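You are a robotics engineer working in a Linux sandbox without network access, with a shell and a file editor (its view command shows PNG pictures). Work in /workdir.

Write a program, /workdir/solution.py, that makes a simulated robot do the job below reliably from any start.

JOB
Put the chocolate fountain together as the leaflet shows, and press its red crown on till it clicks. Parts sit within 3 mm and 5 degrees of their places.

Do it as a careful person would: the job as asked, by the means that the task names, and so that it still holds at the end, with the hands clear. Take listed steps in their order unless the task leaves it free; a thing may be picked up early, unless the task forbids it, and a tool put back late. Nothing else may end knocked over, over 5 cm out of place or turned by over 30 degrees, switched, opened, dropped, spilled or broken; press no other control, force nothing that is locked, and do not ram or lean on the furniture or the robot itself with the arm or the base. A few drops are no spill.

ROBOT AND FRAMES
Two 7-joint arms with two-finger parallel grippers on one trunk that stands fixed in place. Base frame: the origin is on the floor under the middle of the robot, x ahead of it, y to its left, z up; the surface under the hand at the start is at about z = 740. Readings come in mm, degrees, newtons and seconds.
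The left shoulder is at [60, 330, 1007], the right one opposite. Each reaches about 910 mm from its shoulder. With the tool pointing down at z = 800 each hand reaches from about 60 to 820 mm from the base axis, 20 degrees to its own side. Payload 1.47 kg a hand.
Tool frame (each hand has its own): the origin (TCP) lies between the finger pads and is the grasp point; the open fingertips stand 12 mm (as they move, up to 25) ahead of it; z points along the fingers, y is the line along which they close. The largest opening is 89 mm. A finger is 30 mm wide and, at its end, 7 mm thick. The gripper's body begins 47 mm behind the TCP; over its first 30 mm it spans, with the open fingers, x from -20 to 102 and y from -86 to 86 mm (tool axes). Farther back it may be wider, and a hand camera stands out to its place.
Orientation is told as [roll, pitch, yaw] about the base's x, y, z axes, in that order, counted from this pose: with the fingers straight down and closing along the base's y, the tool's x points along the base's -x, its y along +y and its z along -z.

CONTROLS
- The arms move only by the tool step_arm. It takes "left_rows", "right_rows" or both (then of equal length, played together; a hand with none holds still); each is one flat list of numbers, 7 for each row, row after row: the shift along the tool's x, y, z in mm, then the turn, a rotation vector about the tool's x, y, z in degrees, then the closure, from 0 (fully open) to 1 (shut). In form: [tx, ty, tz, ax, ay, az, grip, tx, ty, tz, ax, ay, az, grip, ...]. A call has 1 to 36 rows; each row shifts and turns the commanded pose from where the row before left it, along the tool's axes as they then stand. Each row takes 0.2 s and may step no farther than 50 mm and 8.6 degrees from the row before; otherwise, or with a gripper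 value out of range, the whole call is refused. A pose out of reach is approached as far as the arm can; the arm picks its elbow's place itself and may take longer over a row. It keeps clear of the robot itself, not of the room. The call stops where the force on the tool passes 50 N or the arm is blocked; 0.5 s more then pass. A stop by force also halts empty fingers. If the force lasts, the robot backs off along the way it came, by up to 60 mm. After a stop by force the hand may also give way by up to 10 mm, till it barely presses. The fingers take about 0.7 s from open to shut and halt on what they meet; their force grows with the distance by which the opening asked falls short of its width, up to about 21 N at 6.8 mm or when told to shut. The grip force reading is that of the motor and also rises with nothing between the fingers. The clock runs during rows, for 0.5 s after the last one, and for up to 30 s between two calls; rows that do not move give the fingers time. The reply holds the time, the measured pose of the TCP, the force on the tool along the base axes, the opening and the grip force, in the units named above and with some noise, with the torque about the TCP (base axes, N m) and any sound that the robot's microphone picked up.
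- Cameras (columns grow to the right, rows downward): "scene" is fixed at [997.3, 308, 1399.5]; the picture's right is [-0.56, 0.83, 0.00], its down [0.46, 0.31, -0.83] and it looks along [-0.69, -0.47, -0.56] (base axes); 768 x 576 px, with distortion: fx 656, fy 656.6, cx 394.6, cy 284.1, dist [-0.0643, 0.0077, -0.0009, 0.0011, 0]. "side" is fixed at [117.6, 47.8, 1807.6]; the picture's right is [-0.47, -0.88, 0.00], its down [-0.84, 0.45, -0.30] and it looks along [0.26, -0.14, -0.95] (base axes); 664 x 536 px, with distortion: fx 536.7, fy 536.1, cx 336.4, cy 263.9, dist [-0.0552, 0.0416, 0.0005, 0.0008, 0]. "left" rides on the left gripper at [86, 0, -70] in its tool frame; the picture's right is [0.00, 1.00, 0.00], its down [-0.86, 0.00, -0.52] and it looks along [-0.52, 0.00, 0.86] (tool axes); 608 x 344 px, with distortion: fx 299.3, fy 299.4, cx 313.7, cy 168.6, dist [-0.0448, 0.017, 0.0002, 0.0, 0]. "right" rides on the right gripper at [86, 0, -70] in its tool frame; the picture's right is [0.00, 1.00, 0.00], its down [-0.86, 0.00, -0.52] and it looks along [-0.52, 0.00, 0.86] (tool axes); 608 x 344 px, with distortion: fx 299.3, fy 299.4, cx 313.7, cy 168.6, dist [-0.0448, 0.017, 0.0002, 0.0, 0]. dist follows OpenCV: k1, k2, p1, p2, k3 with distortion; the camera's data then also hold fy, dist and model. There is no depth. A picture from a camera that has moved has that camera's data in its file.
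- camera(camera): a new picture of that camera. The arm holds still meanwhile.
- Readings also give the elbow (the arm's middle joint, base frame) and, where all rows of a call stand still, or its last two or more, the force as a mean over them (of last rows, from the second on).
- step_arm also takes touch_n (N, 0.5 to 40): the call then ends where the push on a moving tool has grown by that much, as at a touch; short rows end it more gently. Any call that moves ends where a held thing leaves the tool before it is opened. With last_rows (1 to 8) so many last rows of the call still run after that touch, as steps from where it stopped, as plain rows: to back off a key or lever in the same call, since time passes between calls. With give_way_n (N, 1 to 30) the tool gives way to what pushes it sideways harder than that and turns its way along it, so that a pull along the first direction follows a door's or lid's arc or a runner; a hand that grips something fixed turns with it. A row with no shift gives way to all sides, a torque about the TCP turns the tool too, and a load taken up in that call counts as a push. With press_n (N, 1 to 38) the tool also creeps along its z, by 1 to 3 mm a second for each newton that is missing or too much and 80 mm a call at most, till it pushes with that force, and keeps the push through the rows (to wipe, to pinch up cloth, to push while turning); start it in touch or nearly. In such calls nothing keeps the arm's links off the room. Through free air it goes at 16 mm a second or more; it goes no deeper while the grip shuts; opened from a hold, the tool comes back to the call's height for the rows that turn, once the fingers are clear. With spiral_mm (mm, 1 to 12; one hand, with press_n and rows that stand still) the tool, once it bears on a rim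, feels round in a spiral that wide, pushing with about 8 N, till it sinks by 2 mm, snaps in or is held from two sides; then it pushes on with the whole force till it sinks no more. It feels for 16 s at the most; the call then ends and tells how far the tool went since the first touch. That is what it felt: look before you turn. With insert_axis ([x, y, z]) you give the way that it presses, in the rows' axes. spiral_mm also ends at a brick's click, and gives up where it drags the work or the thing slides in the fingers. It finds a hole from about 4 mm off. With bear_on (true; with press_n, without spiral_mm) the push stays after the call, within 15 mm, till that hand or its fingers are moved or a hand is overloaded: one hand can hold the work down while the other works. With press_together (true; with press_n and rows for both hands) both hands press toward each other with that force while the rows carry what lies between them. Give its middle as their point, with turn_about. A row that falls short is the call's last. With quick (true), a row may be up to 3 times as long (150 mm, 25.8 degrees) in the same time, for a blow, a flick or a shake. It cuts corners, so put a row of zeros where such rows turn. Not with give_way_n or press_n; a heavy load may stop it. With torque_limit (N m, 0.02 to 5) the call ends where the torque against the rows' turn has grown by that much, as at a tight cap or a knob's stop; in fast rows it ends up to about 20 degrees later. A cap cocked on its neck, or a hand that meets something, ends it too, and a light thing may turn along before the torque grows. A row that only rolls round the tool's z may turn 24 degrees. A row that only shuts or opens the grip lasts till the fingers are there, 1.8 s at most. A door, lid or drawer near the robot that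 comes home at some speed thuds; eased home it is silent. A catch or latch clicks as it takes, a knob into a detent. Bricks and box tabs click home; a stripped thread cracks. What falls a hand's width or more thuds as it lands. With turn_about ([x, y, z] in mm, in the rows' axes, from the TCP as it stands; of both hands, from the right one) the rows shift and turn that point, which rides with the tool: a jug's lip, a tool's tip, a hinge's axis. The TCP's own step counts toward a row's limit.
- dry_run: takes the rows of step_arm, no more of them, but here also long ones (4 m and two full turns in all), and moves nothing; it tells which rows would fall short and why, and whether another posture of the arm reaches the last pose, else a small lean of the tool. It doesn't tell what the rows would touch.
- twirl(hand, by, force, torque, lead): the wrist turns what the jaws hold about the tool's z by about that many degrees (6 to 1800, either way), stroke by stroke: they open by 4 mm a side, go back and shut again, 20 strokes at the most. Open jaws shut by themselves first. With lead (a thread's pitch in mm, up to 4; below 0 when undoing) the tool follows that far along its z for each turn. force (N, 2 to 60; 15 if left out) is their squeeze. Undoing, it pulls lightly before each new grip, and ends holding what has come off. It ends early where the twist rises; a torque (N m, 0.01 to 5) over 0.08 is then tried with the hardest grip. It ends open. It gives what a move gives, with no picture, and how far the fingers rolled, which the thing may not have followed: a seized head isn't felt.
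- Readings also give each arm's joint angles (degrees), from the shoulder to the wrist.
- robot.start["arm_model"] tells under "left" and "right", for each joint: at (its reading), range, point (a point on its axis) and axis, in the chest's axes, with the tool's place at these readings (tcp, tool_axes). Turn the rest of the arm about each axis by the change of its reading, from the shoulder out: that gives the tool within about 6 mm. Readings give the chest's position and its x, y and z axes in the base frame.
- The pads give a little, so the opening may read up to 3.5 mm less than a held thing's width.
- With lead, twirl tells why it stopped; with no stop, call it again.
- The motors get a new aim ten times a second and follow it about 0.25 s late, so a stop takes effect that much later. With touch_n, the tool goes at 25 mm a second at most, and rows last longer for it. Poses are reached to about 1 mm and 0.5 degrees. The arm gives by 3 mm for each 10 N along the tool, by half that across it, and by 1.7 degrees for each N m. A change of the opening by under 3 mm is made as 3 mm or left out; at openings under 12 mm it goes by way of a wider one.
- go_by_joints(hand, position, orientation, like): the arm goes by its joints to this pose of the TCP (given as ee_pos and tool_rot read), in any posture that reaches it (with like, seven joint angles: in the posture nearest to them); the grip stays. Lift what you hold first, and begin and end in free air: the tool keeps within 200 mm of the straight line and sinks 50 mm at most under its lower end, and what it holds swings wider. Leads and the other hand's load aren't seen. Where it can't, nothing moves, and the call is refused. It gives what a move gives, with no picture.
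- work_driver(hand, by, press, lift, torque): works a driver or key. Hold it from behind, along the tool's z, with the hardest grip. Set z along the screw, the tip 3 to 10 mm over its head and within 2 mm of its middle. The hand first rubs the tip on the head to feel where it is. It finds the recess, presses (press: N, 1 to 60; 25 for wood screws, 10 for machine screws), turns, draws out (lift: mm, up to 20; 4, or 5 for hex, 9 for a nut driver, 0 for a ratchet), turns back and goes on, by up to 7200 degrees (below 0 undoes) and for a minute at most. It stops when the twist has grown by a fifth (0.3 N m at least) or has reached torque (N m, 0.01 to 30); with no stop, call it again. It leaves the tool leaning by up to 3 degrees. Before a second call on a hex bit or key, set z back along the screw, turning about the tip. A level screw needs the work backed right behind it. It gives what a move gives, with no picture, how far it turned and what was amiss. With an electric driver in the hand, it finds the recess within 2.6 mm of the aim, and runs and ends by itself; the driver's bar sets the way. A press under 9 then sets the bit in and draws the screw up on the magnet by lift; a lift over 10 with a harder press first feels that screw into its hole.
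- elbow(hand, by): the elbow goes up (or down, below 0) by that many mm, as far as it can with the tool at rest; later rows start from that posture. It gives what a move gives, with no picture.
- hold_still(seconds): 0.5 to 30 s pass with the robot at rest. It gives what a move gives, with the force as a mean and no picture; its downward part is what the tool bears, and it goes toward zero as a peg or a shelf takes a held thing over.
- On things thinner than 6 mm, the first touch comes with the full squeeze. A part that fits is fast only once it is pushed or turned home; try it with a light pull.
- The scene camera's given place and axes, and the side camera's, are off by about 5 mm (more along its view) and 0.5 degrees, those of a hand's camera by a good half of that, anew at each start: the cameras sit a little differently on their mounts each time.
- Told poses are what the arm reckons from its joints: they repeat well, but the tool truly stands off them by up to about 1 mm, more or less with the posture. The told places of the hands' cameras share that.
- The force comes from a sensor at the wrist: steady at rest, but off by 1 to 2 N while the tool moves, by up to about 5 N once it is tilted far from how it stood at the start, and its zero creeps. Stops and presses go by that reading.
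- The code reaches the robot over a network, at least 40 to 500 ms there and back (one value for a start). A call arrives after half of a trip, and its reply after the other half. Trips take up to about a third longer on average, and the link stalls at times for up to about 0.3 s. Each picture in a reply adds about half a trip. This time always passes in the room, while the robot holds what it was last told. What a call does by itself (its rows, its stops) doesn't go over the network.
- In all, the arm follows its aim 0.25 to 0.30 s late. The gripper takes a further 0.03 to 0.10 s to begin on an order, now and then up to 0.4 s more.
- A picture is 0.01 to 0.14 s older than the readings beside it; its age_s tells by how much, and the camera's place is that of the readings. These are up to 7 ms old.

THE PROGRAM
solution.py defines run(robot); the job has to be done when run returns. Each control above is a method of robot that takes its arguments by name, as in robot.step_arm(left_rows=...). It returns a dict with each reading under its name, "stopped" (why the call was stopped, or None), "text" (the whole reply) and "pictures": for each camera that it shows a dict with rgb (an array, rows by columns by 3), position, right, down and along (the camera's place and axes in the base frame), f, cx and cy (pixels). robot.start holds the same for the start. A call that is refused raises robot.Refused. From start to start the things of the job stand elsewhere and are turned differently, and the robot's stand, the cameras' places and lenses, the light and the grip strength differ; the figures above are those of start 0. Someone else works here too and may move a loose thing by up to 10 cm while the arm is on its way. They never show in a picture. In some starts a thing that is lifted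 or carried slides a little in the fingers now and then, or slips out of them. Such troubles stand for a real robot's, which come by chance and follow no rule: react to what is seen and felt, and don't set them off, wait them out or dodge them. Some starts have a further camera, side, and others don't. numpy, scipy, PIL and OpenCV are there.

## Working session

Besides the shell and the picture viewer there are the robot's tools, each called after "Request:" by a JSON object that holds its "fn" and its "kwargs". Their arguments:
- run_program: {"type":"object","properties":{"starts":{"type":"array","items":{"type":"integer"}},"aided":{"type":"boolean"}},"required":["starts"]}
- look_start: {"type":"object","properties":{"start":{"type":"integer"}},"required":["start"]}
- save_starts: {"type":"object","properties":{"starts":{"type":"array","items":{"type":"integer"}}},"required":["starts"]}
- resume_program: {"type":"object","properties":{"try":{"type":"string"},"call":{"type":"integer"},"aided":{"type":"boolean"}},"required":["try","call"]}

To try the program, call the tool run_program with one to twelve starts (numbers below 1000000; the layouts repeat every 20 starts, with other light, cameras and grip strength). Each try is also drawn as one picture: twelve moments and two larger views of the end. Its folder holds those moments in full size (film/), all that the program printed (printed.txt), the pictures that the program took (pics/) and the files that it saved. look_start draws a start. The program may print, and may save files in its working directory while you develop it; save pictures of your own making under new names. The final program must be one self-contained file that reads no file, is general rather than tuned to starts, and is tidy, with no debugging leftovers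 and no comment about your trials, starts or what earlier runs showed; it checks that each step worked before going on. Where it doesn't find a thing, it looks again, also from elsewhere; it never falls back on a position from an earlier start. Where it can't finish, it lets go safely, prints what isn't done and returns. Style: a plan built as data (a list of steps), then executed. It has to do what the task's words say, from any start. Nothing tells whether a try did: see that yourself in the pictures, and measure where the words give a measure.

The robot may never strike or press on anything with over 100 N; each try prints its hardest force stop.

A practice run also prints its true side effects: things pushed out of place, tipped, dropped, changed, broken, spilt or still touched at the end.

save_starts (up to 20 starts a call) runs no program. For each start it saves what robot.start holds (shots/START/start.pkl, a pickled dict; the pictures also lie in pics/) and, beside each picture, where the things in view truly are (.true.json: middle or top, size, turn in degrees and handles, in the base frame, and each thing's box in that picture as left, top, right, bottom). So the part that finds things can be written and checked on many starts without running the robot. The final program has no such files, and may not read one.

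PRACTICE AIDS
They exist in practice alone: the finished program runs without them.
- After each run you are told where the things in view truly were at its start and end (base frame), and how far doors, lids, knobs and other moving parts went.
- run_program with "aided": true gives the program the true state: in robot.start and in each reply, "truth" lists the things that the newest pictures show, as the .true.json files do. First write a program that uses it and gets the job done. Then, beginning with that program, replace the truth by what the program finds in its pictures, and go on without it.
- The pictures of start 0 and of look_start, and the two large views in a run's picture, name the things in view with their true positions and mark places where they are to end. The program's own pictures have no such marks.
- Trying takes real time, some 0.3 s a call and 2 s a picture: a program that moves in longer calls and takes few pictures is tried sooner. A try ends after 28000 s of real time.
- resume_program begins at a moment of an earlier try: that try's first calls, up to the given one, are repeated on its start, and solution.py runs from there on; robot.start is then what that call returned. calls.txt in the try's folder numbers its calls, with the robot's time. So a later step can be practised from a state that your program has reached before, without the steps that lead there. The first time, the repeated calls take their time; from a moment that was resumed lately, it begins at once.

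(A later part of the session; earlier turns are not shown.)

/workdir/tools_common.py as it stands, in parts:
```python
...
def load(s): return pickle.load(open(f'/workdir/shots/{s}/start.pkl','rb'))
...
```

View /tmp/m0.png

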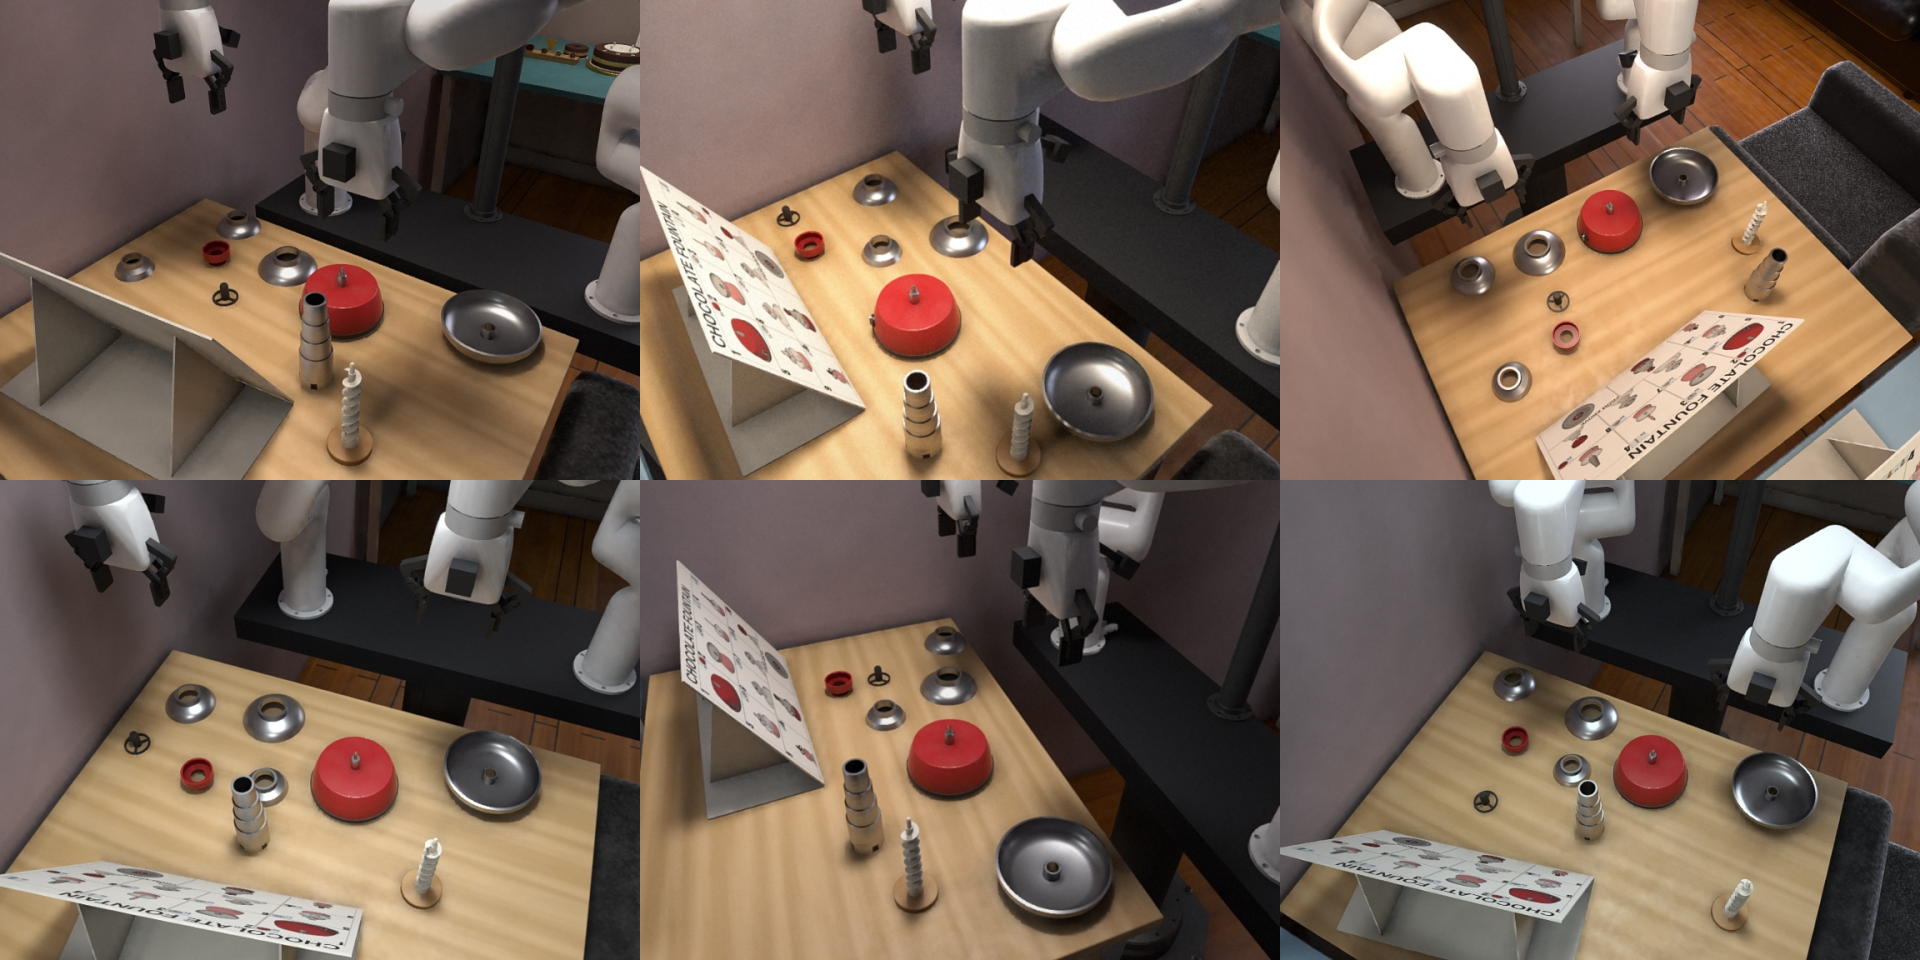

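View /tmp/m1.png

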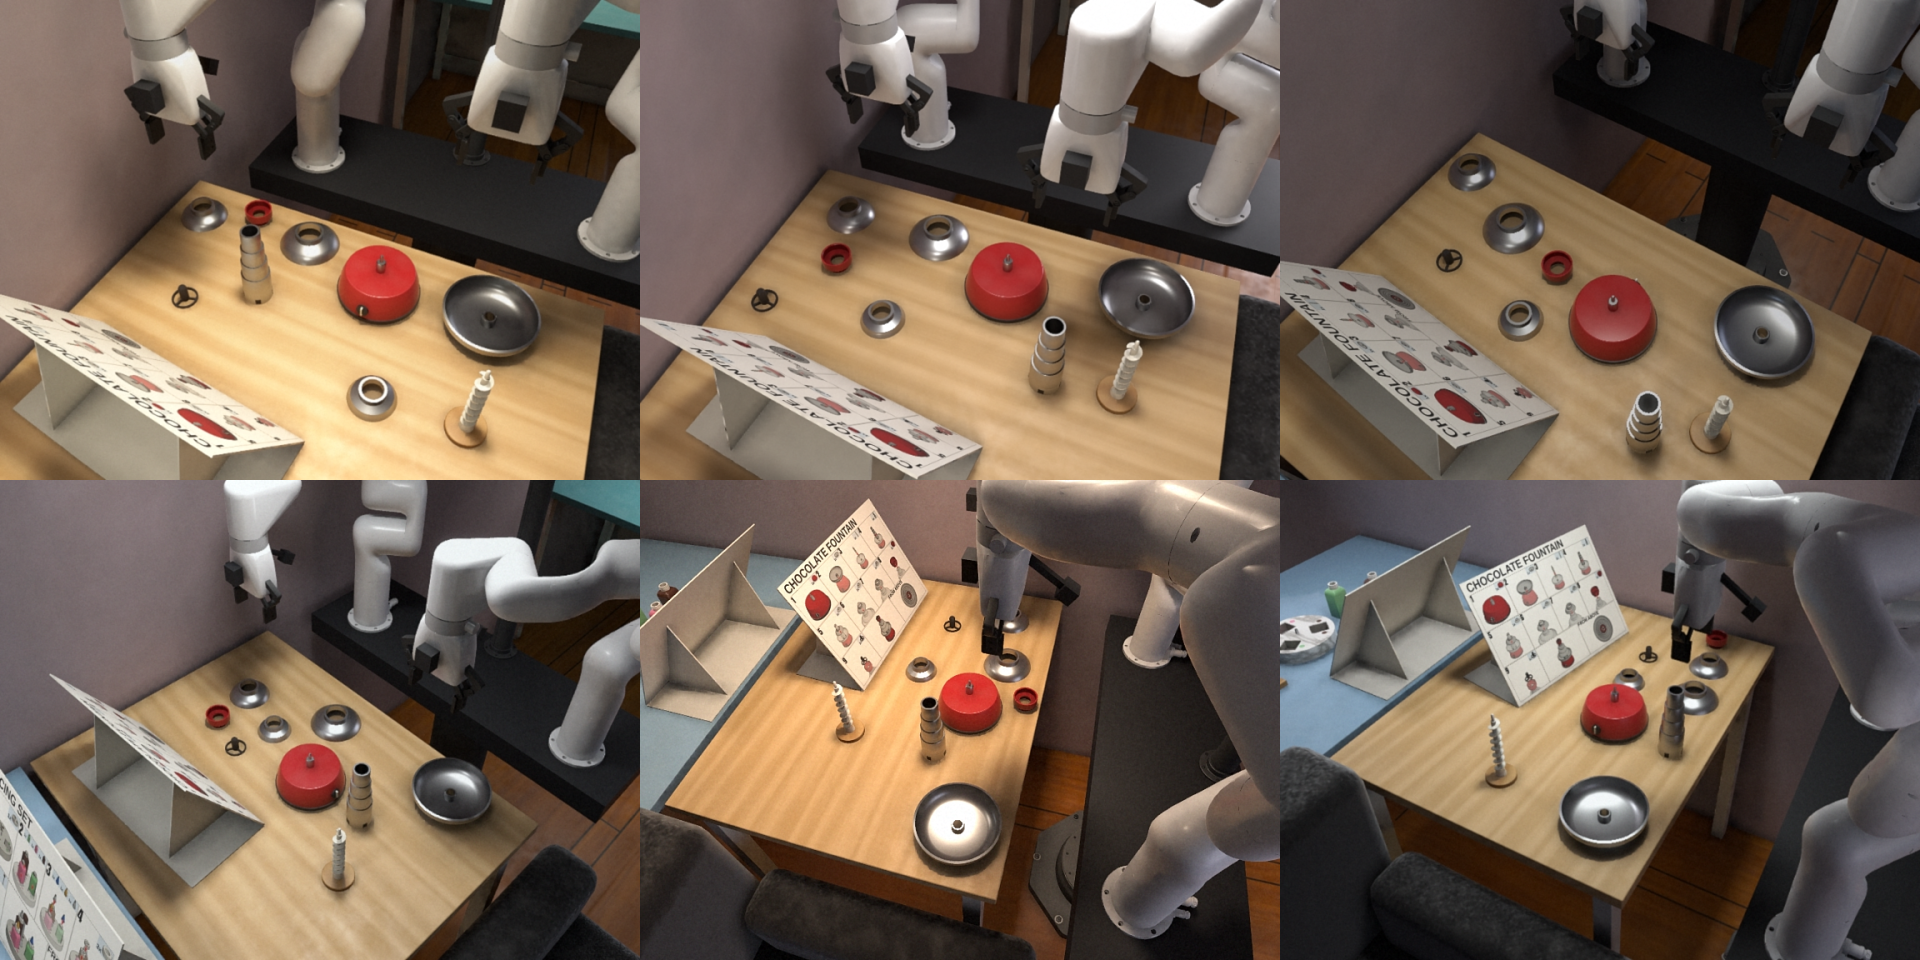

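View /tmp/m2.png

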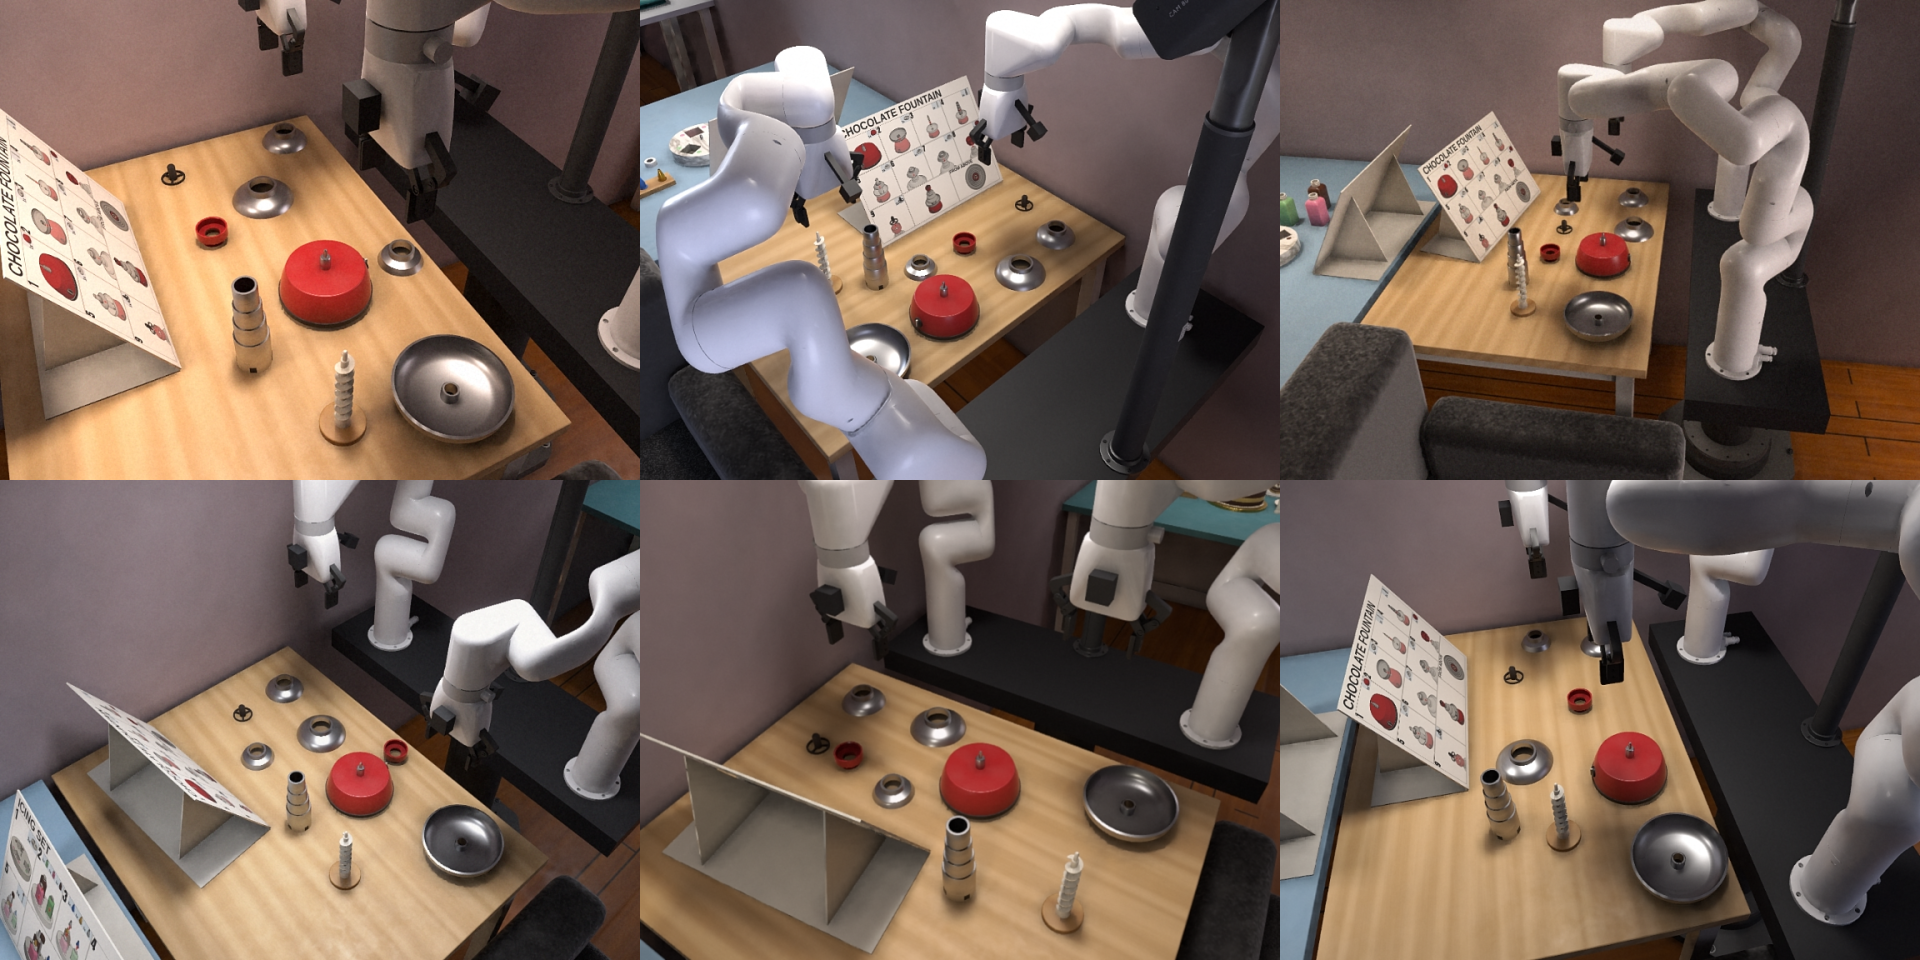

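```bash
cd /workdir; mkdir -p dev; cat > dev/lib0.py <<'E'
import numpy as np, cv2, pickle
from scipy.spatial.transform import Rotation as Rot
R0=np.diag([-1.,1,-1])
def RR(roll=0,pitch=0,yaw=0): return Rot.from_euler('xyz',[roll,pitch,yaw],degrees=True).as_matrix()@R0
CAMP=np.array([86.,0,-70]); CAMA=np.array([-0.517,0,0.856])
class B:
    def __init__(s,robot):
        s.r=robot; s.st=dict(robot.start); s.grip={h:1-s.st[h+'_gripper_width']/89 for h in('left','right')}; s.n=0; s.pics=[]
        for h in s.grip: s.grip[h]=float(np.clip(s.grip[h],0,1))
    def pose(s,h): return np.array(s.st[h+'_ee_pos'],float),RR(*s.st[h+'_tool_rot'])
    def up(s,r):
        s.st.update(r); s.n+=1; return r
    def rows(s,h,p,R,step=40,turn=8,frm=None):
        p0,Ra=frm or s.pose(h); p=np.array(p,float)
        if R is None: R=Ra
        rv=Rot.from_matrix(Ra.T@R).as_rotvec()
        n=int(max(1,np.ceil(np.linalg.norm(p-p0)/step),np.ceil(np.degrees(np.linalg.norm(rv))/turn)))
        out=[]
        for i in range(n):
            Ri=Ra@Rot.from_rotvec(rv*i/n).as_matrix()
            out.append([*(Ri.T@(p-p0)/n),*np.degrees(rv/n),s.grip[h]])
        return out
    def step(s,h,rows,**k):
        for i in range(0,len(rows),36):
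            r=s.up(s.r.step_arm(**{h+'_rows':[float(x) for row in rows[i:i+36] for x in row]},**k))
        return r
    def go(s,h,p,R=None,step=40,turn=8,**k):
        r=s.step(h,s.rows(h,p,R,step,turn),**k)
        s.say(h,'go',np.round(p,1)); return r
    def say(s,h,*a):
        t=s.st
        print(s.n,h,*a,'->',t[h+'_ee_pos'],t[h+'_tool_rot'],'F',t[h+'_contact_force'],'T',t[h+'_torque'],'w',t[h+'_gripper_width'],t[h+'_finger_force'],'stop',t['stopped'],[l for l in t['text'].split('\n') if 'sound' in l or 'click' in l or 'hear' in l])
    def width(s,h,w,n=1):
        s.grip[h]=float(np.clip(1-w/89,0,1)); r=s.step(h,[[0]*6+[s.grip[h]]]*n); s.say(h,'width',w); return r
    def camto(s,h,c,R): return s.go(h,np.array(c)-R@CAMP,R)
    def lookat(s,h,t,R,d): return s.camto(h,np.array(t)-d*(R@CAMA),R)
    def pic(s,h,name=None):
        r=s.up(s.r.camera(camera=h)); p=r['pictures'][h]
        if name:
            pickle.dump(dict(p,truth=r.get('truth'),st={k:v for k,v in s.st.items() if k not in('pictures','arm_model')}),open(name+'.pkl','wb')); cv2.imwrite(name+'.png',p['rgb'][:,:,::-1])
        return p
E
cat > dev/mk.sh <<'E'
#!/bin/bash
cat /workdir/dev/lib0.py "$1" > /workdir/solution.py
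E
chmod +x dev/mk.sh
cat > dev/e1.py <<'E'
def run(robot):
    b=B(robot)
    print([x for x in dir(robot) if not x.startswith('_')])
    r=b.go('left',[400,250,1080],RR())
    print(r['text']); print(r.keys(), r['pictures'].keys())
    h='right'
    R=RR(0,-25,7)
    c=np.array([690,-231,873.]); u=np.array([-0.12,0.993,0]); v=np.array([0.58,0.07,0.81])
    b.lookat(h,c+v*25,R,330); b.pic(h,'leaf_all')
    for j,vv in enumerate([105,15,-70]):
        for i,uu in enumerate([105,-105] if j%2==0 else [-105,105]):
            b.lookat(h,c+u*uu+v*vv,R,165); b.pic(h,f'leaf_{j}_{int(uu>0)}')
E
dev/mk.sh dev/e1.py
```

```text
(no output)
```

Request:
{"fn": "run_program", "kwargs": {"starts": [0], "aided": true}}

```text
start 0: the program ran to its end; ended at 17 s after 15 calls; force stops 0; side effects: none; picture: runs/002_start0/film.png
truly, at the start (base frame, mm): fountain base middle [365.0, -89.0, 789.0], turned -93.0 degrees; fountain basin middle [281.0, 154.0, 758.0], turned 74.0 degrees; fountain auger middle [594.0, 72.0, 827.0], turned -89.0 degrees; fountain tower middle [518.0, -37.0, 820.0], turned 116.0 degrees; large fountain tier middle [315.0, -249.0, 757.0], turned -88.0 degrees; middle fountain tier middle [256.0, -432.0, 755.0], turned 87.0 degrees; small fountain tier middle [492.0, -500.0, 754.0], turned -2.0 degrees; auger guide middle [455.0, -288.0, 756.0], turned -21.0 degrees; fountain crown middle [375.0, -384.0, 755.0], turned -86.0 degrees; drying peg middle [594.0, 72.0, 752.0], turned -89.0 degrees; fountain leaflet middle [701.0, -231.0, 873.0], turned -83.0 degrees
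truly, at the end (base frame, mm): fountain base middle [365.0, -89.0, 789.0], turned -93.0 degrees; fountain basin middle [281.0, 154.0, 758.0], turned 74.0 degrees; fountain auger middle [594.0, 72.0, 827.0], turned -89.0 degrees; fountain tower middle [518.0, -37.0, 820.0], turned 116.0 degrees; large fountain tier middle [315.0, -249.0, 757.0], turned -88.0 degrees; middle fountain tier middle [256.0, -432.0, 755.0], turned 87.0 degrees; small fountain tier middle [492.0, -500.0, 754.0], turned -2.0 degrees; auger guide middle [455.0, -288.0, 756.0], turned -21.0 degrees; fountain crown middle [375.0, -384.0, 755.0], turned -86.0 degrees; fountain leaflet middle [701.0, -231.0, 873.0], turned -83.0 degrees; drying peg middle [594.0, 72.0, 752.0], turned -89.0 degrees
['Refused', 'start']
1 left go [ 400  250 1080] -> [399.9, 249.3, 1080.4] [0.0, 0.0, 0.1] F [0.1, 0.0, 0.2] T [-0.01, 0.01, 0.0] w 88.9 0.1 stop None []
clock: 2.8
left_ee_pos: [399.9, 249.3, 1080.4]
left_tool_rot: [0.0, 0.0, 0.1]
left_contact_force: [0.1, 0.0, 0.2]
left_torque: [-0.01, 0.01, 0.0]
left_gripper_width: 88.9
left_finger_force: 0.1
left_joint angles: [17.3, -25.0, -3.0, 122.4, -1.3, 82.6, -165.2]
left_elbow: [-12.1, 355.2, 1294.9]
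right_ee_pos: [384.6, -370.6, 1084.2]
right_tool_rot: [-0.1, -0.1, 0.0]
right_contact_force: [0.3, 0.1, -0.1]
right_torque: [-0.01, 0.04, 0.0]
right_gripper_width: 88.9
right_finger_force: 0.0
right_joint angles: [-62.4, -40.7, 37.3, 123.7, 23.3, 90.5, 147.9]
right_elbow: [13.9, -174.0, 1255.8]
left joints allow a turn about the tool's z of: [10.0, -360.0]
chest position: [0.0, 0.0, 1007.0]
chest axes: [[1.0, 0.0, 0.0], [0.0, 1.0, 0.0], [0.0, 0.0, 1.0]]
dict_keys(['stopped', 'text', 'clock', 'left_ee_pos', 'left_tool_rot', 'left_contact_force', 'left_torque', 'left_gripper_width', 'left_finger_force', 'left_joint angles', 'left_elbow', 'right_ee_pos', 'right_tool_rot', 'right_contact_force', 'right_torque', 'right_gripper_width', 'right_finger_force', 'right_joint angles', 'right_elbow', "left joints allow a turn about the tool's z of", 'chest position', 'chest axes', 'truth', 'pictures']) dict_keys([])
2 right go [ 539.3 -249.5 1050.1] -> [539.4, -249.2, 1049.8] [0.4, -24.6, 6.9] F [0.5, 0.1, -1.2] T [0.0, -0.01, 0.0] w 88.9 0.1 stop None []
4 right go [ 709.  -123.  1022.9] -> [709.1, -123.5, 1023.8] [-0.3, -25.3, 7.2] F [-0.1, 0.2, -0.3] T [-0.02, -0.04, -0.02] w 88.9 0.0 stop None []
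6 right go [ 734.2 -331.5 1022.9] -> [733.8, -331.3, 1022.9] [-0.3, -25.2, 7.4] F [-0.2, 0.5, 0.2] T [-0.05, -0.02, -0.04] w 88.9 0.1 stop None []
8 right go [ 682.  -337.8  950. ] -> [681.8, -337.2, 950.5] [0.2, -25.0, 6.6] F [0.0, 0.4, -0.2] T [-0.05, -0.01, -0.03] w 88.9 0.1 stop None []
10 right go [ 656.8 -129.3  950. ] -> [657.0, -129.1, 950.1] [0.0, -25.0, 7.1] F [-0.1, 0.3, 0.0] T [-0.02, 0.0, -0.02] w 88.9 0.1 stop None []
12 right go [ 607.5 -135.2  881.2] -> [607.3, -135.8, 881.1] [0.1, -25.1, 7.0] F [-0.3, -0.4, 0.0] T [0.05, -0.01, 0.01] w 88.9 0.1 stop None []
14 right go [ 632.7 -343.8  881.2] -> [632.7, -343.5, 881.7] [0.1, -25.0, 6.7] F [0.1, 0.2, -0.3] T [-0.02, 0.01, -0.01] w 88.9 0.1 stop None []
```

```bash
cd /workdir; ls . runs/002_start0 runs/002_start0/*; python3 -c "
import cv2,numpy as np
d='runs/002_start0/'
import glob
f=lambda n: cv2.imread(glob.glob('**/'+n+'.png',recursive=True)[0])[::-1,::-1]
cv2.imwrite('/tmp/a.png',cv2.resize(f('leaf_all'),None,fx=2.5,fy=2.5,interpolation=cv2.INTER_CUBIC))
cv2.imwrite('/tmp/b.png',cv2.resize(np.vstack([np.hstack([f(f'leaf_{j}_1'),f(f'leaf_{j}_0')]) for j in range(3)]),None,fx=1.6,fy=1.6,interpolation=cv2.INTER_CUBIC))
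"
```

```text
runs/002_start0/calls.txt
runs/002_start0/film.png
runs/002_start0/leaf_0_0.pkl
runs/002_start0/leaf_0_0.png
runs/002_start0/leaf_0_1.pkl
runs/002_start0/leaf_0_1.png
runs/002_start0/leaf_1_0.pkl
runs/002_start0/leaf_1_0.png
runs/002_start0/leaf_1_1.pkl
runs/002_start0/leaf_1_1.png
runs/002_start0/leaf_2_0.pkl
runs/002_start0/leaf_2_0.png
runs/002_start0/leaf_2_1.pkl
runs/002_start0/leaf_2_1.png
runs/002_start0/leaf_all.pkl
runs/002_start0/leaf_all.png
runs/002_start0/printed.txt
runs/002_start0/solution.py

.:
dev
pics
runs
shots
solution.py
start0
tools_common.py

runs/002_start0:
calls.txt
film
film.png
leaf_0_0.pkl
leaf_0_0.png
leaf_0_1.pkl
leaf_0_1.png
leaf_1_0.pkl
leaf_1_0.png
leaf_1_1.pkl
leaf_1_1.png
leaf_2_0.pkl
leaf_2_0.png
leaf_2_1.pkl
leaf_2_1.png
leaf_all.pkl
leaf_all.png
pics
printed.txt
solution.py

runs/002_start0/film:
00_0s.png
01_0s.png
02_7s.png
03_7s.png
04_7s.png
05_7s.png
06_13s.png
07_13s.png
08_13s.png
09_13s.png
10_17s.png
11_17s.png

runs/002_start0/pics:
000_left.json
000_left.png
000_right.json
000_right.png
000_scene.json
000_scene.png
000_side.json
000_side.png
003_right.json
003_right.png
006_right.json
006_right.png
008_right.json
008_right.png
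010_right.json
010_right.png
013_right.json
013_right.png
015_right.json
015_right.png
017_right.json
017_right.png
```

View /tmp/a.png

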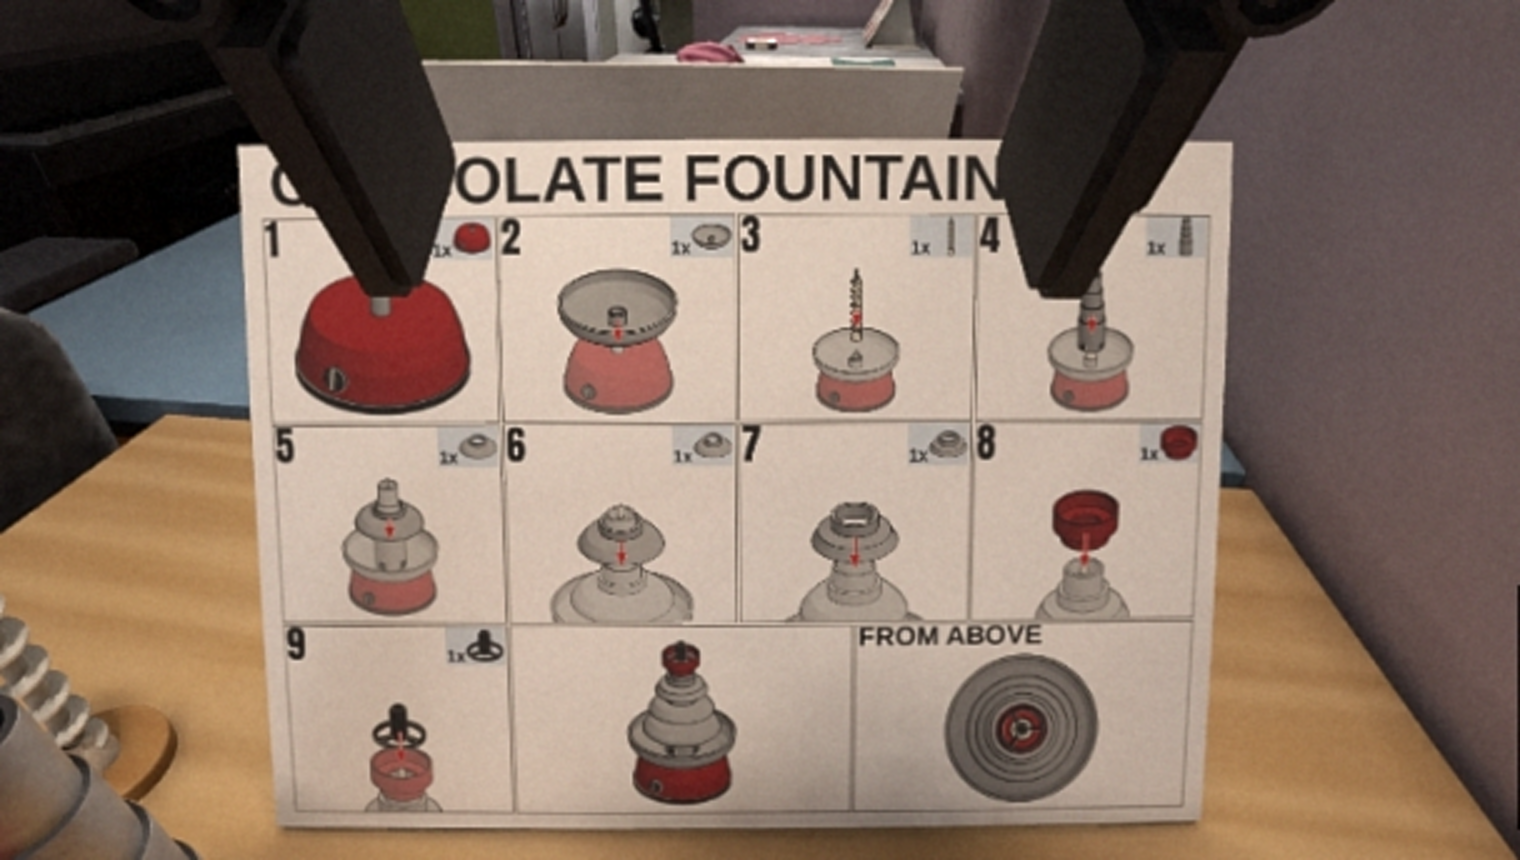

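View /tmp/b.png

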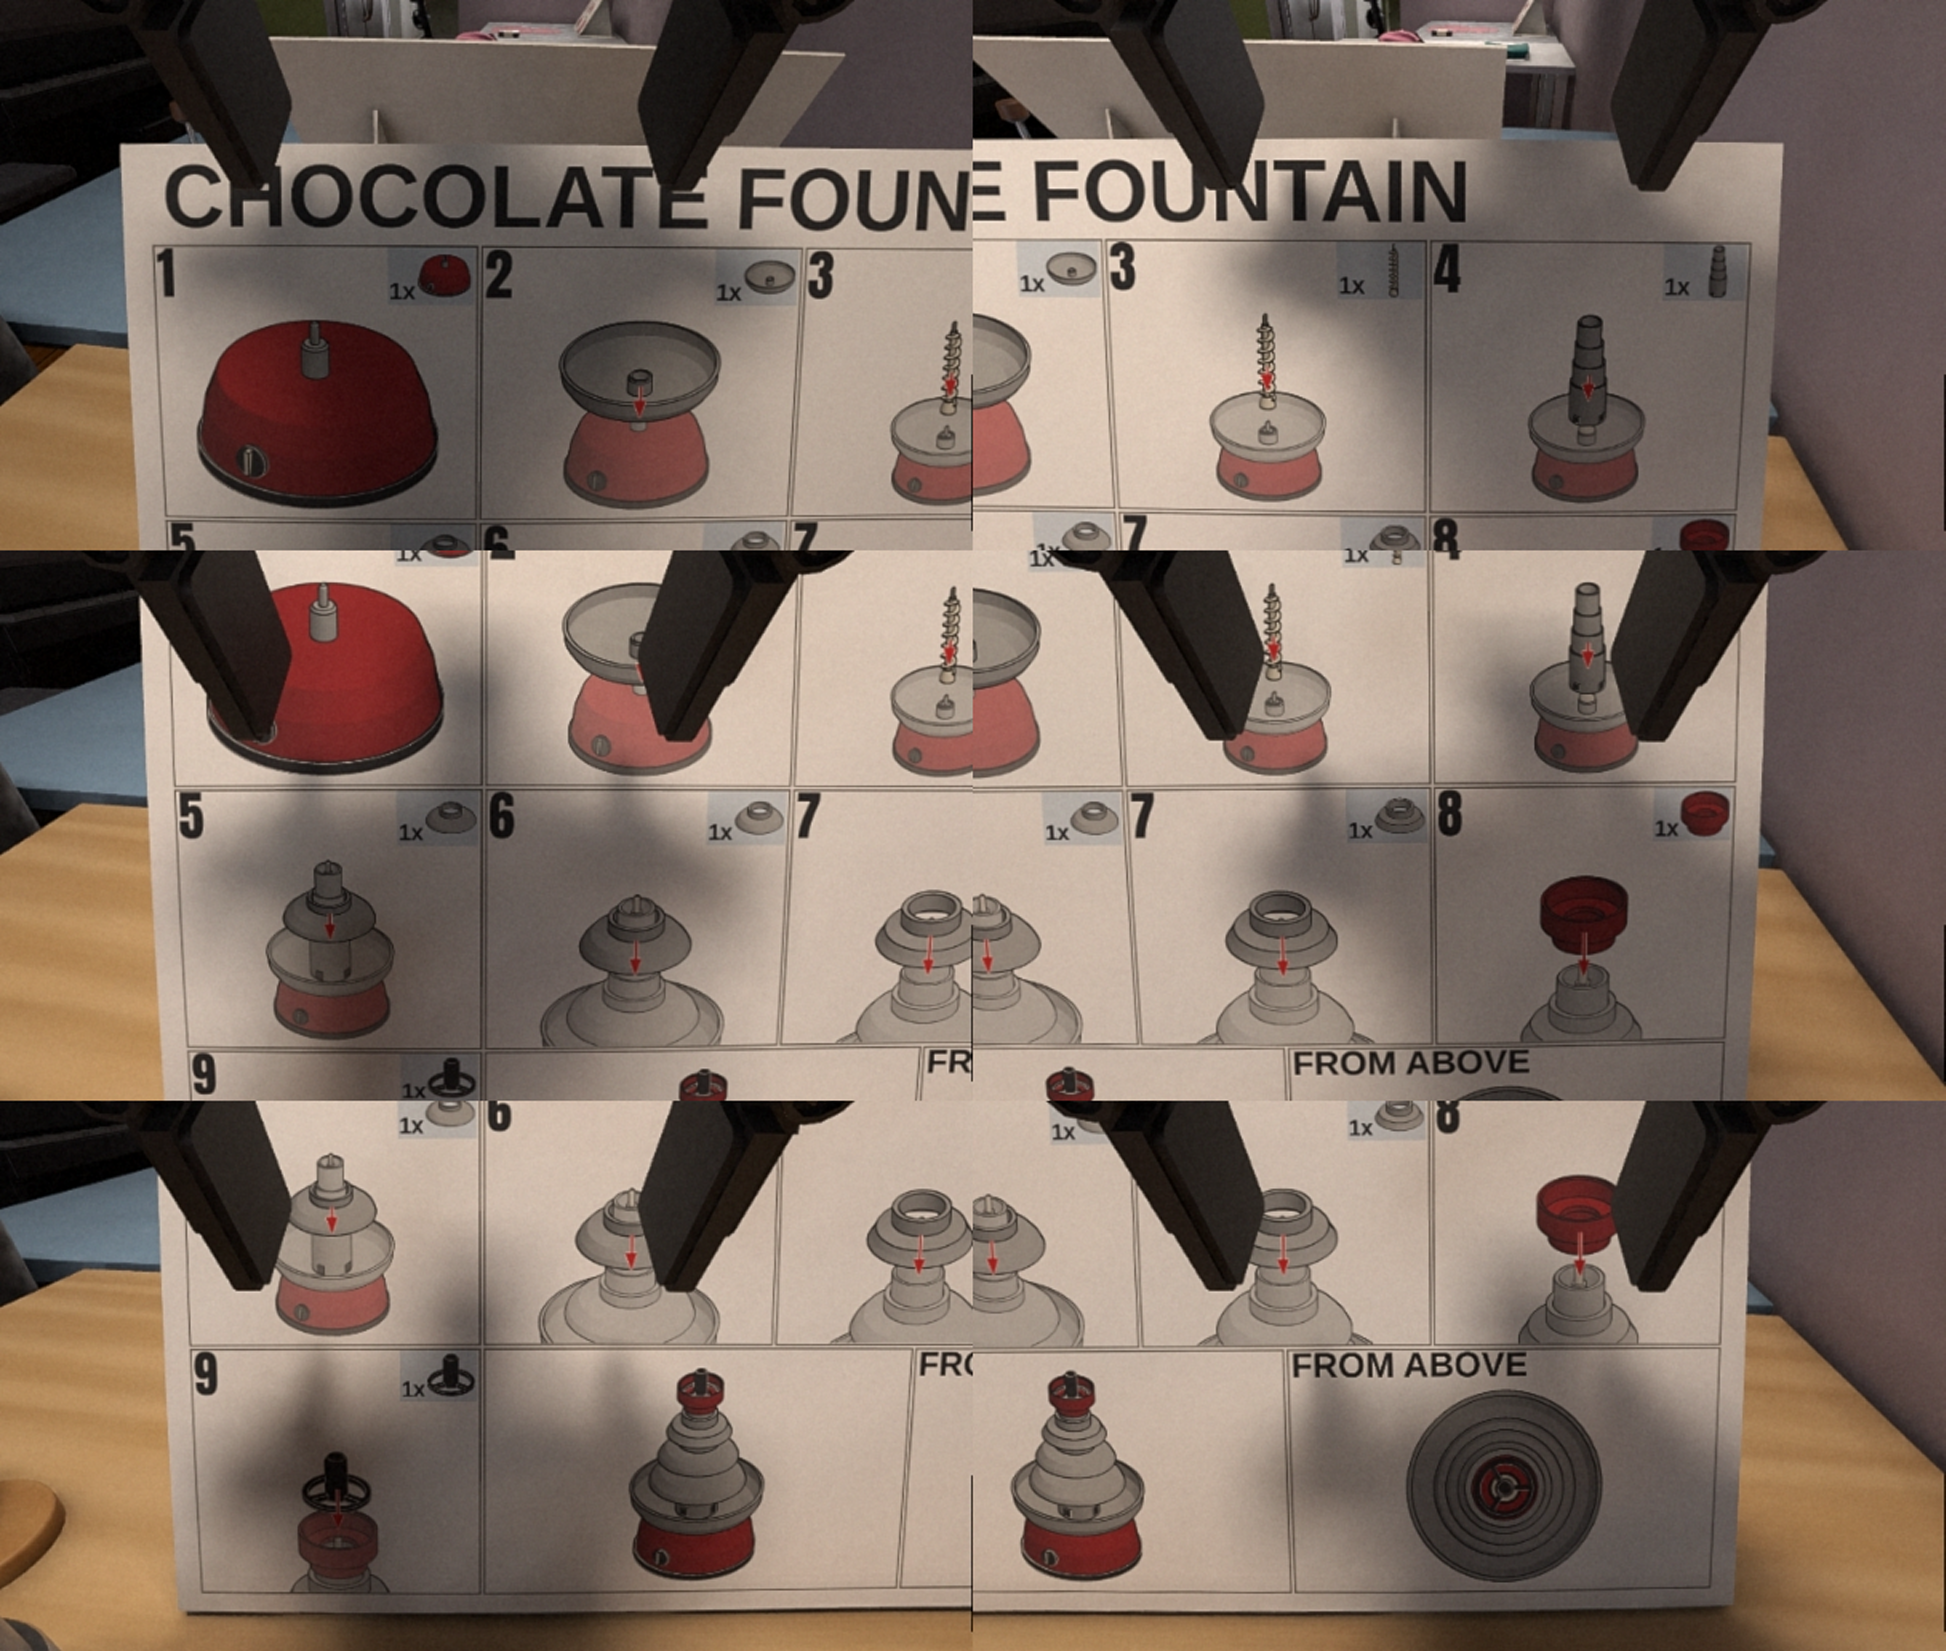

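```bash
cd /workdir; cat > dev/e2.py <<'E'
def run(robot):
    b=B(robot)
    T={t['name']:t for t in robot.start['truth']}
    print(robot.start['truth'][0])
    def top(n): t=T[n]; return np.array([*t['centre'][:2],t['foot_top_z'][1]])
    b.go('right',[380,-400,1100],RR())
    for h,names in (('left',['fountain base','fountain tower','fountain auger','fountain basin']),('right',['large fountain tier','middle fountain tier','small fountain tier','auger guide','fountain crown'])):
        for n in names:
            p=top(n); k=n.replace('fountain','').replace(' ','')
            b.go(h,[p[0],p[1],1030],RR())
            b.lookat(h,p,RR(0,31,0),145); b.pic(h,k+'_top')
            b.go(h,p+[0,0,35],RR()); b.pic(h,k+'_mid')
            b.go(h,p+[0,0,35],RR(0,-25,0)); b.pic(h,k+'_low')
            if n in('fountain tower','fountain auger'):
                b.go(h,p+[0,0,60],RR(0,0,0))
            b.go(h,[p[0],p[1],1030],RR())
        b.go(h,[400,300 if h=='left' else -300,1080],RR())
E
dev/mk.sh dev/e2.py
```

```text
(no output)
```

Request:
{"fn": "run_program", "kwargs": {"starts": [7], "aided": true}}

```text
start 7: the program ran to its end; ended at 85 s after 77 calls; force stops 0; side effects: none; picture: runs/003_start7/film.png
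truly, at the start (base frame, mm): fountain base middle [424.0, -12.0, 789.0], turned -94.0 degrees; fountain basin middle [372.0, 227.0, 758.0], turned -70.0 degrees; fountain auger middle [559.0, 220.0, 827.0], turned -74.0 degrees; fountain tower middle [573.0, 105.0, 820.0], turned 92.0 degrees; large fountain tier middle [351.0, -177.0, 757.0], turned -89.0 degrees; middle fountain tier middle [360.0, -371.0, 755.0], turned -34.0 degrees; small fountain tier middle [563.0, -193.0, 754.0], turned -26.0 degrees; auger guide middle [606.0, -412.0, 756.0], turned 82.0 degrees; fountain crown middle [482.0, -329.0, 755.0], turned -9.0 degrees; drying peg middle [559.0, 220.0, 752.0], turned -74.0 degrees; fountain leaflet middle [788.0, -167.0, 873.0], turned -96.0 degrees
truly, at the end (base frame, mm): fountain base middle [424.0, -12.0, 789.0], turned -94.0 degrees; fountain basin middle [372.0, 227.0, 758.0], turned -70.0 degrees; fountain auger middle [559.0, 220.0, 827.0], turned -74.0 degrees; fountain tower middle [573.0, 105.0, 820.0], turned 92.0 degrees; large fountain tier middle [351.0, -177.0, 757.0], turned -89.0 degrees; middle fountain tier middle [360.0, -371.0, 755.0], turned -34.0 degrees; small fountain tier middle [563.0, -193.0, 754.0], turned -26.0 degrees; auger guide middle [606.0, -412.0, 756.0], turned 82.0 degrees; fountain crown middle [482.0, -329.0, 755.0], turned -9.0 degrees; fountain leaflet middle [788.0, -167.0, 873.0], turned -96.0 degrees; drying peg middle [559.0, 220.0, 752.0], turned -74.0 degrees
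 something outside); the commanded pose is now the measured one []
62 right go [ 643.3 -412.   813.7] -> [383.5, -353.4, 826.2] [-0.3, -1.3, 0.9] F [0.3, 0.2, 0.0] T [-0.02, 0.05, 0.0] w 88.7 0.0 stop stopped in row 2 (right hand): the arm was blocked; the commanded pose is now the measured one []
64 right go [ 606. -412.  808.] -> [391.7, -355.5, 825.9] [-0.5, -1.4, 0.8] F [0.3, 0.0, -0.2] T [-0.01, 0.05, 0.0] w 88.7 0.1 stop stopped in row 2 (right hand): the arm was blocked (forearm on something outside); the commanded pose is now the measured one []
66 right go [ 606. -412.  808.] -> [392.1, -357.6, 825.0] [-0.5, -1.4, 0.6] F [0.0, -0.1, 0.1] T [0.01, 0.01, 0.0] w 88.7 0.0 stop stopped in row 2 (right hand): the arm was blocked (forearm on something outside); the commanded pose is now the measured one []
68 right go [ 606. -412. 1030.] -> [391.6, -358.0, 824.8] [-0.6, -1.1, 0.6] F [-0.4, 0.3, -0.3] T [-0.03, -0.02, 0.0] w 88.7 0.2 stop stopped in row 2 (right hand): the arm was blocked; the commanded pose is now the measured one []
69 right go [ 482. -329. 1030.] -> [391.1, -356.6, 825.7] [-0.8, -0.9, 0.9] F [0.1, 0.1, -0.1] T [-0.01, 0.02, -0.01] w 88.7 0.1 stop stopped in row 2 (right hand): the arm was blocked (forearm on something outside); the commanded pose is now the measured one []
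70 right go [ 519.3 -329.   810.7] -> [391.6, -357.6, 825.1] [-0.8, -0.7, 0.7] F [0.2, 0.1, -0.1] T [-0.02, 0.04, 0.0] w 88.7 0.0 stop stopped in row 1 (right hand): the arm was blocked (forearm on something outside); the commanded pose is now the measured one []
72 right go [ 482. -329.  805.] -> [456.3, -339.6, 813.7] [-0.7, -0.3, 0.5] F [0.3, 0.0, 0.0] T [0.01, 0.05, 0.0] w 88.7 0.1 stop stopped in row 3 (right hand): the arm was blocked (forearm on something outside); the commanded pose is now the measured one []
74 right go [ 482. -329.  805.] -> [481.8, -328.8, 805.7] [-0.1, -25.0, 0.1] F [0.3, -0.1, -0.1] T [0.01, 0.03, 0.01] w 88.7 0.0 stop None []
76 right go [ 482. -329. 1030.] -> [481.6, -328.9, 805.8] [-0.1, -25.0, 0.0] F [0.2, 0.0, -0.2] T [-0.03, 0.01, 0.0] w 88.7 0.0 stop stopped in row 1 (right hand): the arm was blocked (forearm on something outside); the commanded pose is now the measured one []
77 right go [ 400 -300 1080] -> [481.2, -328.0, 805.8] [-0.2, -25.0, 0.1] F [0.2, 0.0, 0.0] T [-0.02, 0.02, 0.0] w 88.7 0.1 stop stopped in row 1 (right hand): the arm was blocked (forearm on something outside); the commanded pose is now the measured one []
```

```bash
cd /workdir; grep -n "stopped in" runs/003_start7/printed.txt | head -3 | cut -c1-250; sed -n 22,36p runs/003_start7/printed.txt | cut -c1-130;  python3 -c "
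import pickle
for n in ['largetier_top','largetier_mid','largetier_low','middletier_top','middletier_mid','middletier_low']:
    s=pickle.load(open('runs/003_start7/'+n+'.pkl','rb'))['st']; print(n,s['right_ee_pos'],s['right_elbow'],s['right_joint angles'])
"
```

```text
2:1 right go [ 380 -400 1100] -> [386.8, -337.8, 1079.9] [0.0, 0.1, 0.0] F [0.0, -0.1, 0.1] T [0.01, 0.0, 0.0] w 88.7 0.1 stop stopped in row 5 (right hand): the arm was blocked (forearm on something outside); the commanded pose is now the measured o
30:44 right go [ 351. -177. 1030.] -> [351.4, -176.6, 880.1] [-0.1, -16.6, 0.2] F [0.3, -0.2, -0.1] T [0.02, 0.03, 0.01] w 88.7 0.0 stop stopped in row 4 (right hand): the arm was blocked (forearm on something outside); the commanded pose is now the 
31:45 right go [ 360. -371. 1030.] -> [352.0, -192.4, 889.8] [-0.1, -15.6, 0.3] F [0.0, 0.1, -0.2] T [-0.03, -0.01, 0.0] w 88.7 0.0 stop stopped in row 3 (right hand): the arm was blocked (forearm on something outside); the commanded pose is now the 
31 left go [372. 227. 812.] -> [370.4, 226.4, 811.9] [0.0, -0.1, 0.1] F [0.2, 0.0, 0.5] T [0.0, 0.04, -0.01] w 88.7 0.0 stop None 
33 left go [372. 227. 812.] -> [371.9, 227.3, 811.3] [0.1, -24.9, 0.2] F [-2.3, -0.4, 0.1] T [0.06, -0.3, 0.02] w 88.7 0.1 stop No
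35 left go [ 372.  227. 1030.] -> [371.9, 227.1, 1030.8] [-0.1, -0.4, -0.3] F [0.3, -0.3, 0.3] T [0.04, 0.04, 0.0] w 88.7 0.1 stop
36 left go [ 400  300 1080] -> [400.2, 300.0, 1079.5] [0.0, 0.1, 0.2] F [0.2, 0.2, 0.3] T [-0.02, 0.03, 0.0] w 88.7 0.0 stop None 
37 right go [ 351. -177. 1030.] -> [350.3, -177.7, 1030.9] [-0.2, 0.1, 0.0] F [0.5, 0.3, 0.2] T [-0.03, 0.07, 0.01] w 88.7 0.0 sto
38 right go [ 388.3 -177.   814.7] -> [388.9, -176.3, 814.5] [0.2, 30.9, 0.3] F [0.6, 0.0, 0.2] T [0.04, 0.05, -0.01] w 88.7 0.0 s
40 right go [ 351. -177.  809.] -> [350.7, -177.2, 809.2] [0.1, -0.2, -0.2] F [0.0, -0.2, -0.1] T [0.03, 0.01, 0.01] w 88.7 0.1 st
42 right go [ 351. -177.  809.] -> [351.1, -177.2, 809.0] [-0.1, -25.1, 0.2] F [0.2, 0.0, 0.0] T [-0.02, 0.01, 0.0] w 88.7 0.1 sto
44 right go [ 351. -177. 1030.] -> [351.4, -176.6, 880.1] [-0.1, -16.6, 0.2] F [0.3, -0.2, -0.1] T [0.02, 0.03, 0.01] w 88.7 0.0 s
45 right go [ 360. -371. 1030.] -> [352.0, -192.4, 889.8] [-0.1, -15.6, 0.3] F [0.0, 0.1, -0.2] T [-0.03, -0.01, 0.0] w 88.7 0.0 s
46 right go [ 397.3 -371.   811.7] -> [353.4, -194.6, 889.6] [-0.1, -15.6, 0.1] F [0.1, -0.2, -0.1] T [-0.01, 0.0, 0.01] w 88.7 0.
48 right go [ 360. -371.  806.] -> [358.4, -362.4, 809.9] [0.6, -0.7, -0.4] F [0.2, 0.0, 0.1] T [0.0, 0.03, 0.0] w 88.7 0.1 stop s
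50 right go [ 360. -371.  806.] -> [357.4, -361.1, 807.6] [0.4, -1.9, 0.1] F [0.5, 0.0, 0.3] T [-0.01, 0.06, 0.0] w 88.7 0.1 stop 
52 right go [ 360. -371. 1030.] -> [356.0, -358.3, 809.3] [-0.2, -1.5, 1.1] F [0.3, 0.1, 0.0] T [-0.01, 0.05, 0.0] w 88.7 0.0 stop
53 right go [ 563. -193. 1030.] -> [356.3, -357.0, 810.3] [-0.3, -1.5, 1.2] F [0.2, 0.0, 0.0] T [0.01, 0.04, 0.01] w 88.7 0.0 stop
largetier_top [388.9, -176.3, 814.5] [184.0, -282.0, 1273.1] [22.3, 16.5, -3.3, 122.8, 11.2, 70.7, -167.8]
largetier_mid [350.7, -177.2, 809.2] [63.1, -326.9, 1304.9] [26.6, -9.4, 1.2, 157.3, 0.5, 31.9, -152.4]
largetier_low [351.1, -177.2, 809.0] [13.1, -296.1, 1299.0] [-6.3, -18.4, 33.5, 171.5, -42.6, 2.1, -110.1]
middletier_top [353.4, -194.6, 889.6] [-51.1, -368.0, 1279.9] [22.0, -33.4, 6.8, 165.0, -6.3, 34.6, -147.1]
middletier_mid [358.4, -362.4, 809.9] [27.9, -367.8, 1300.8] [19.0, -17.1, -28.7, 162.7, -13.7, 32.6, -176.6]
middletier_low [357.4, -361.1, 807.6] [26.1, -368.0, 1300.0] [18.7, -17.4, -28.6, 164.0, -15.0, 30.5, -176.1]
```

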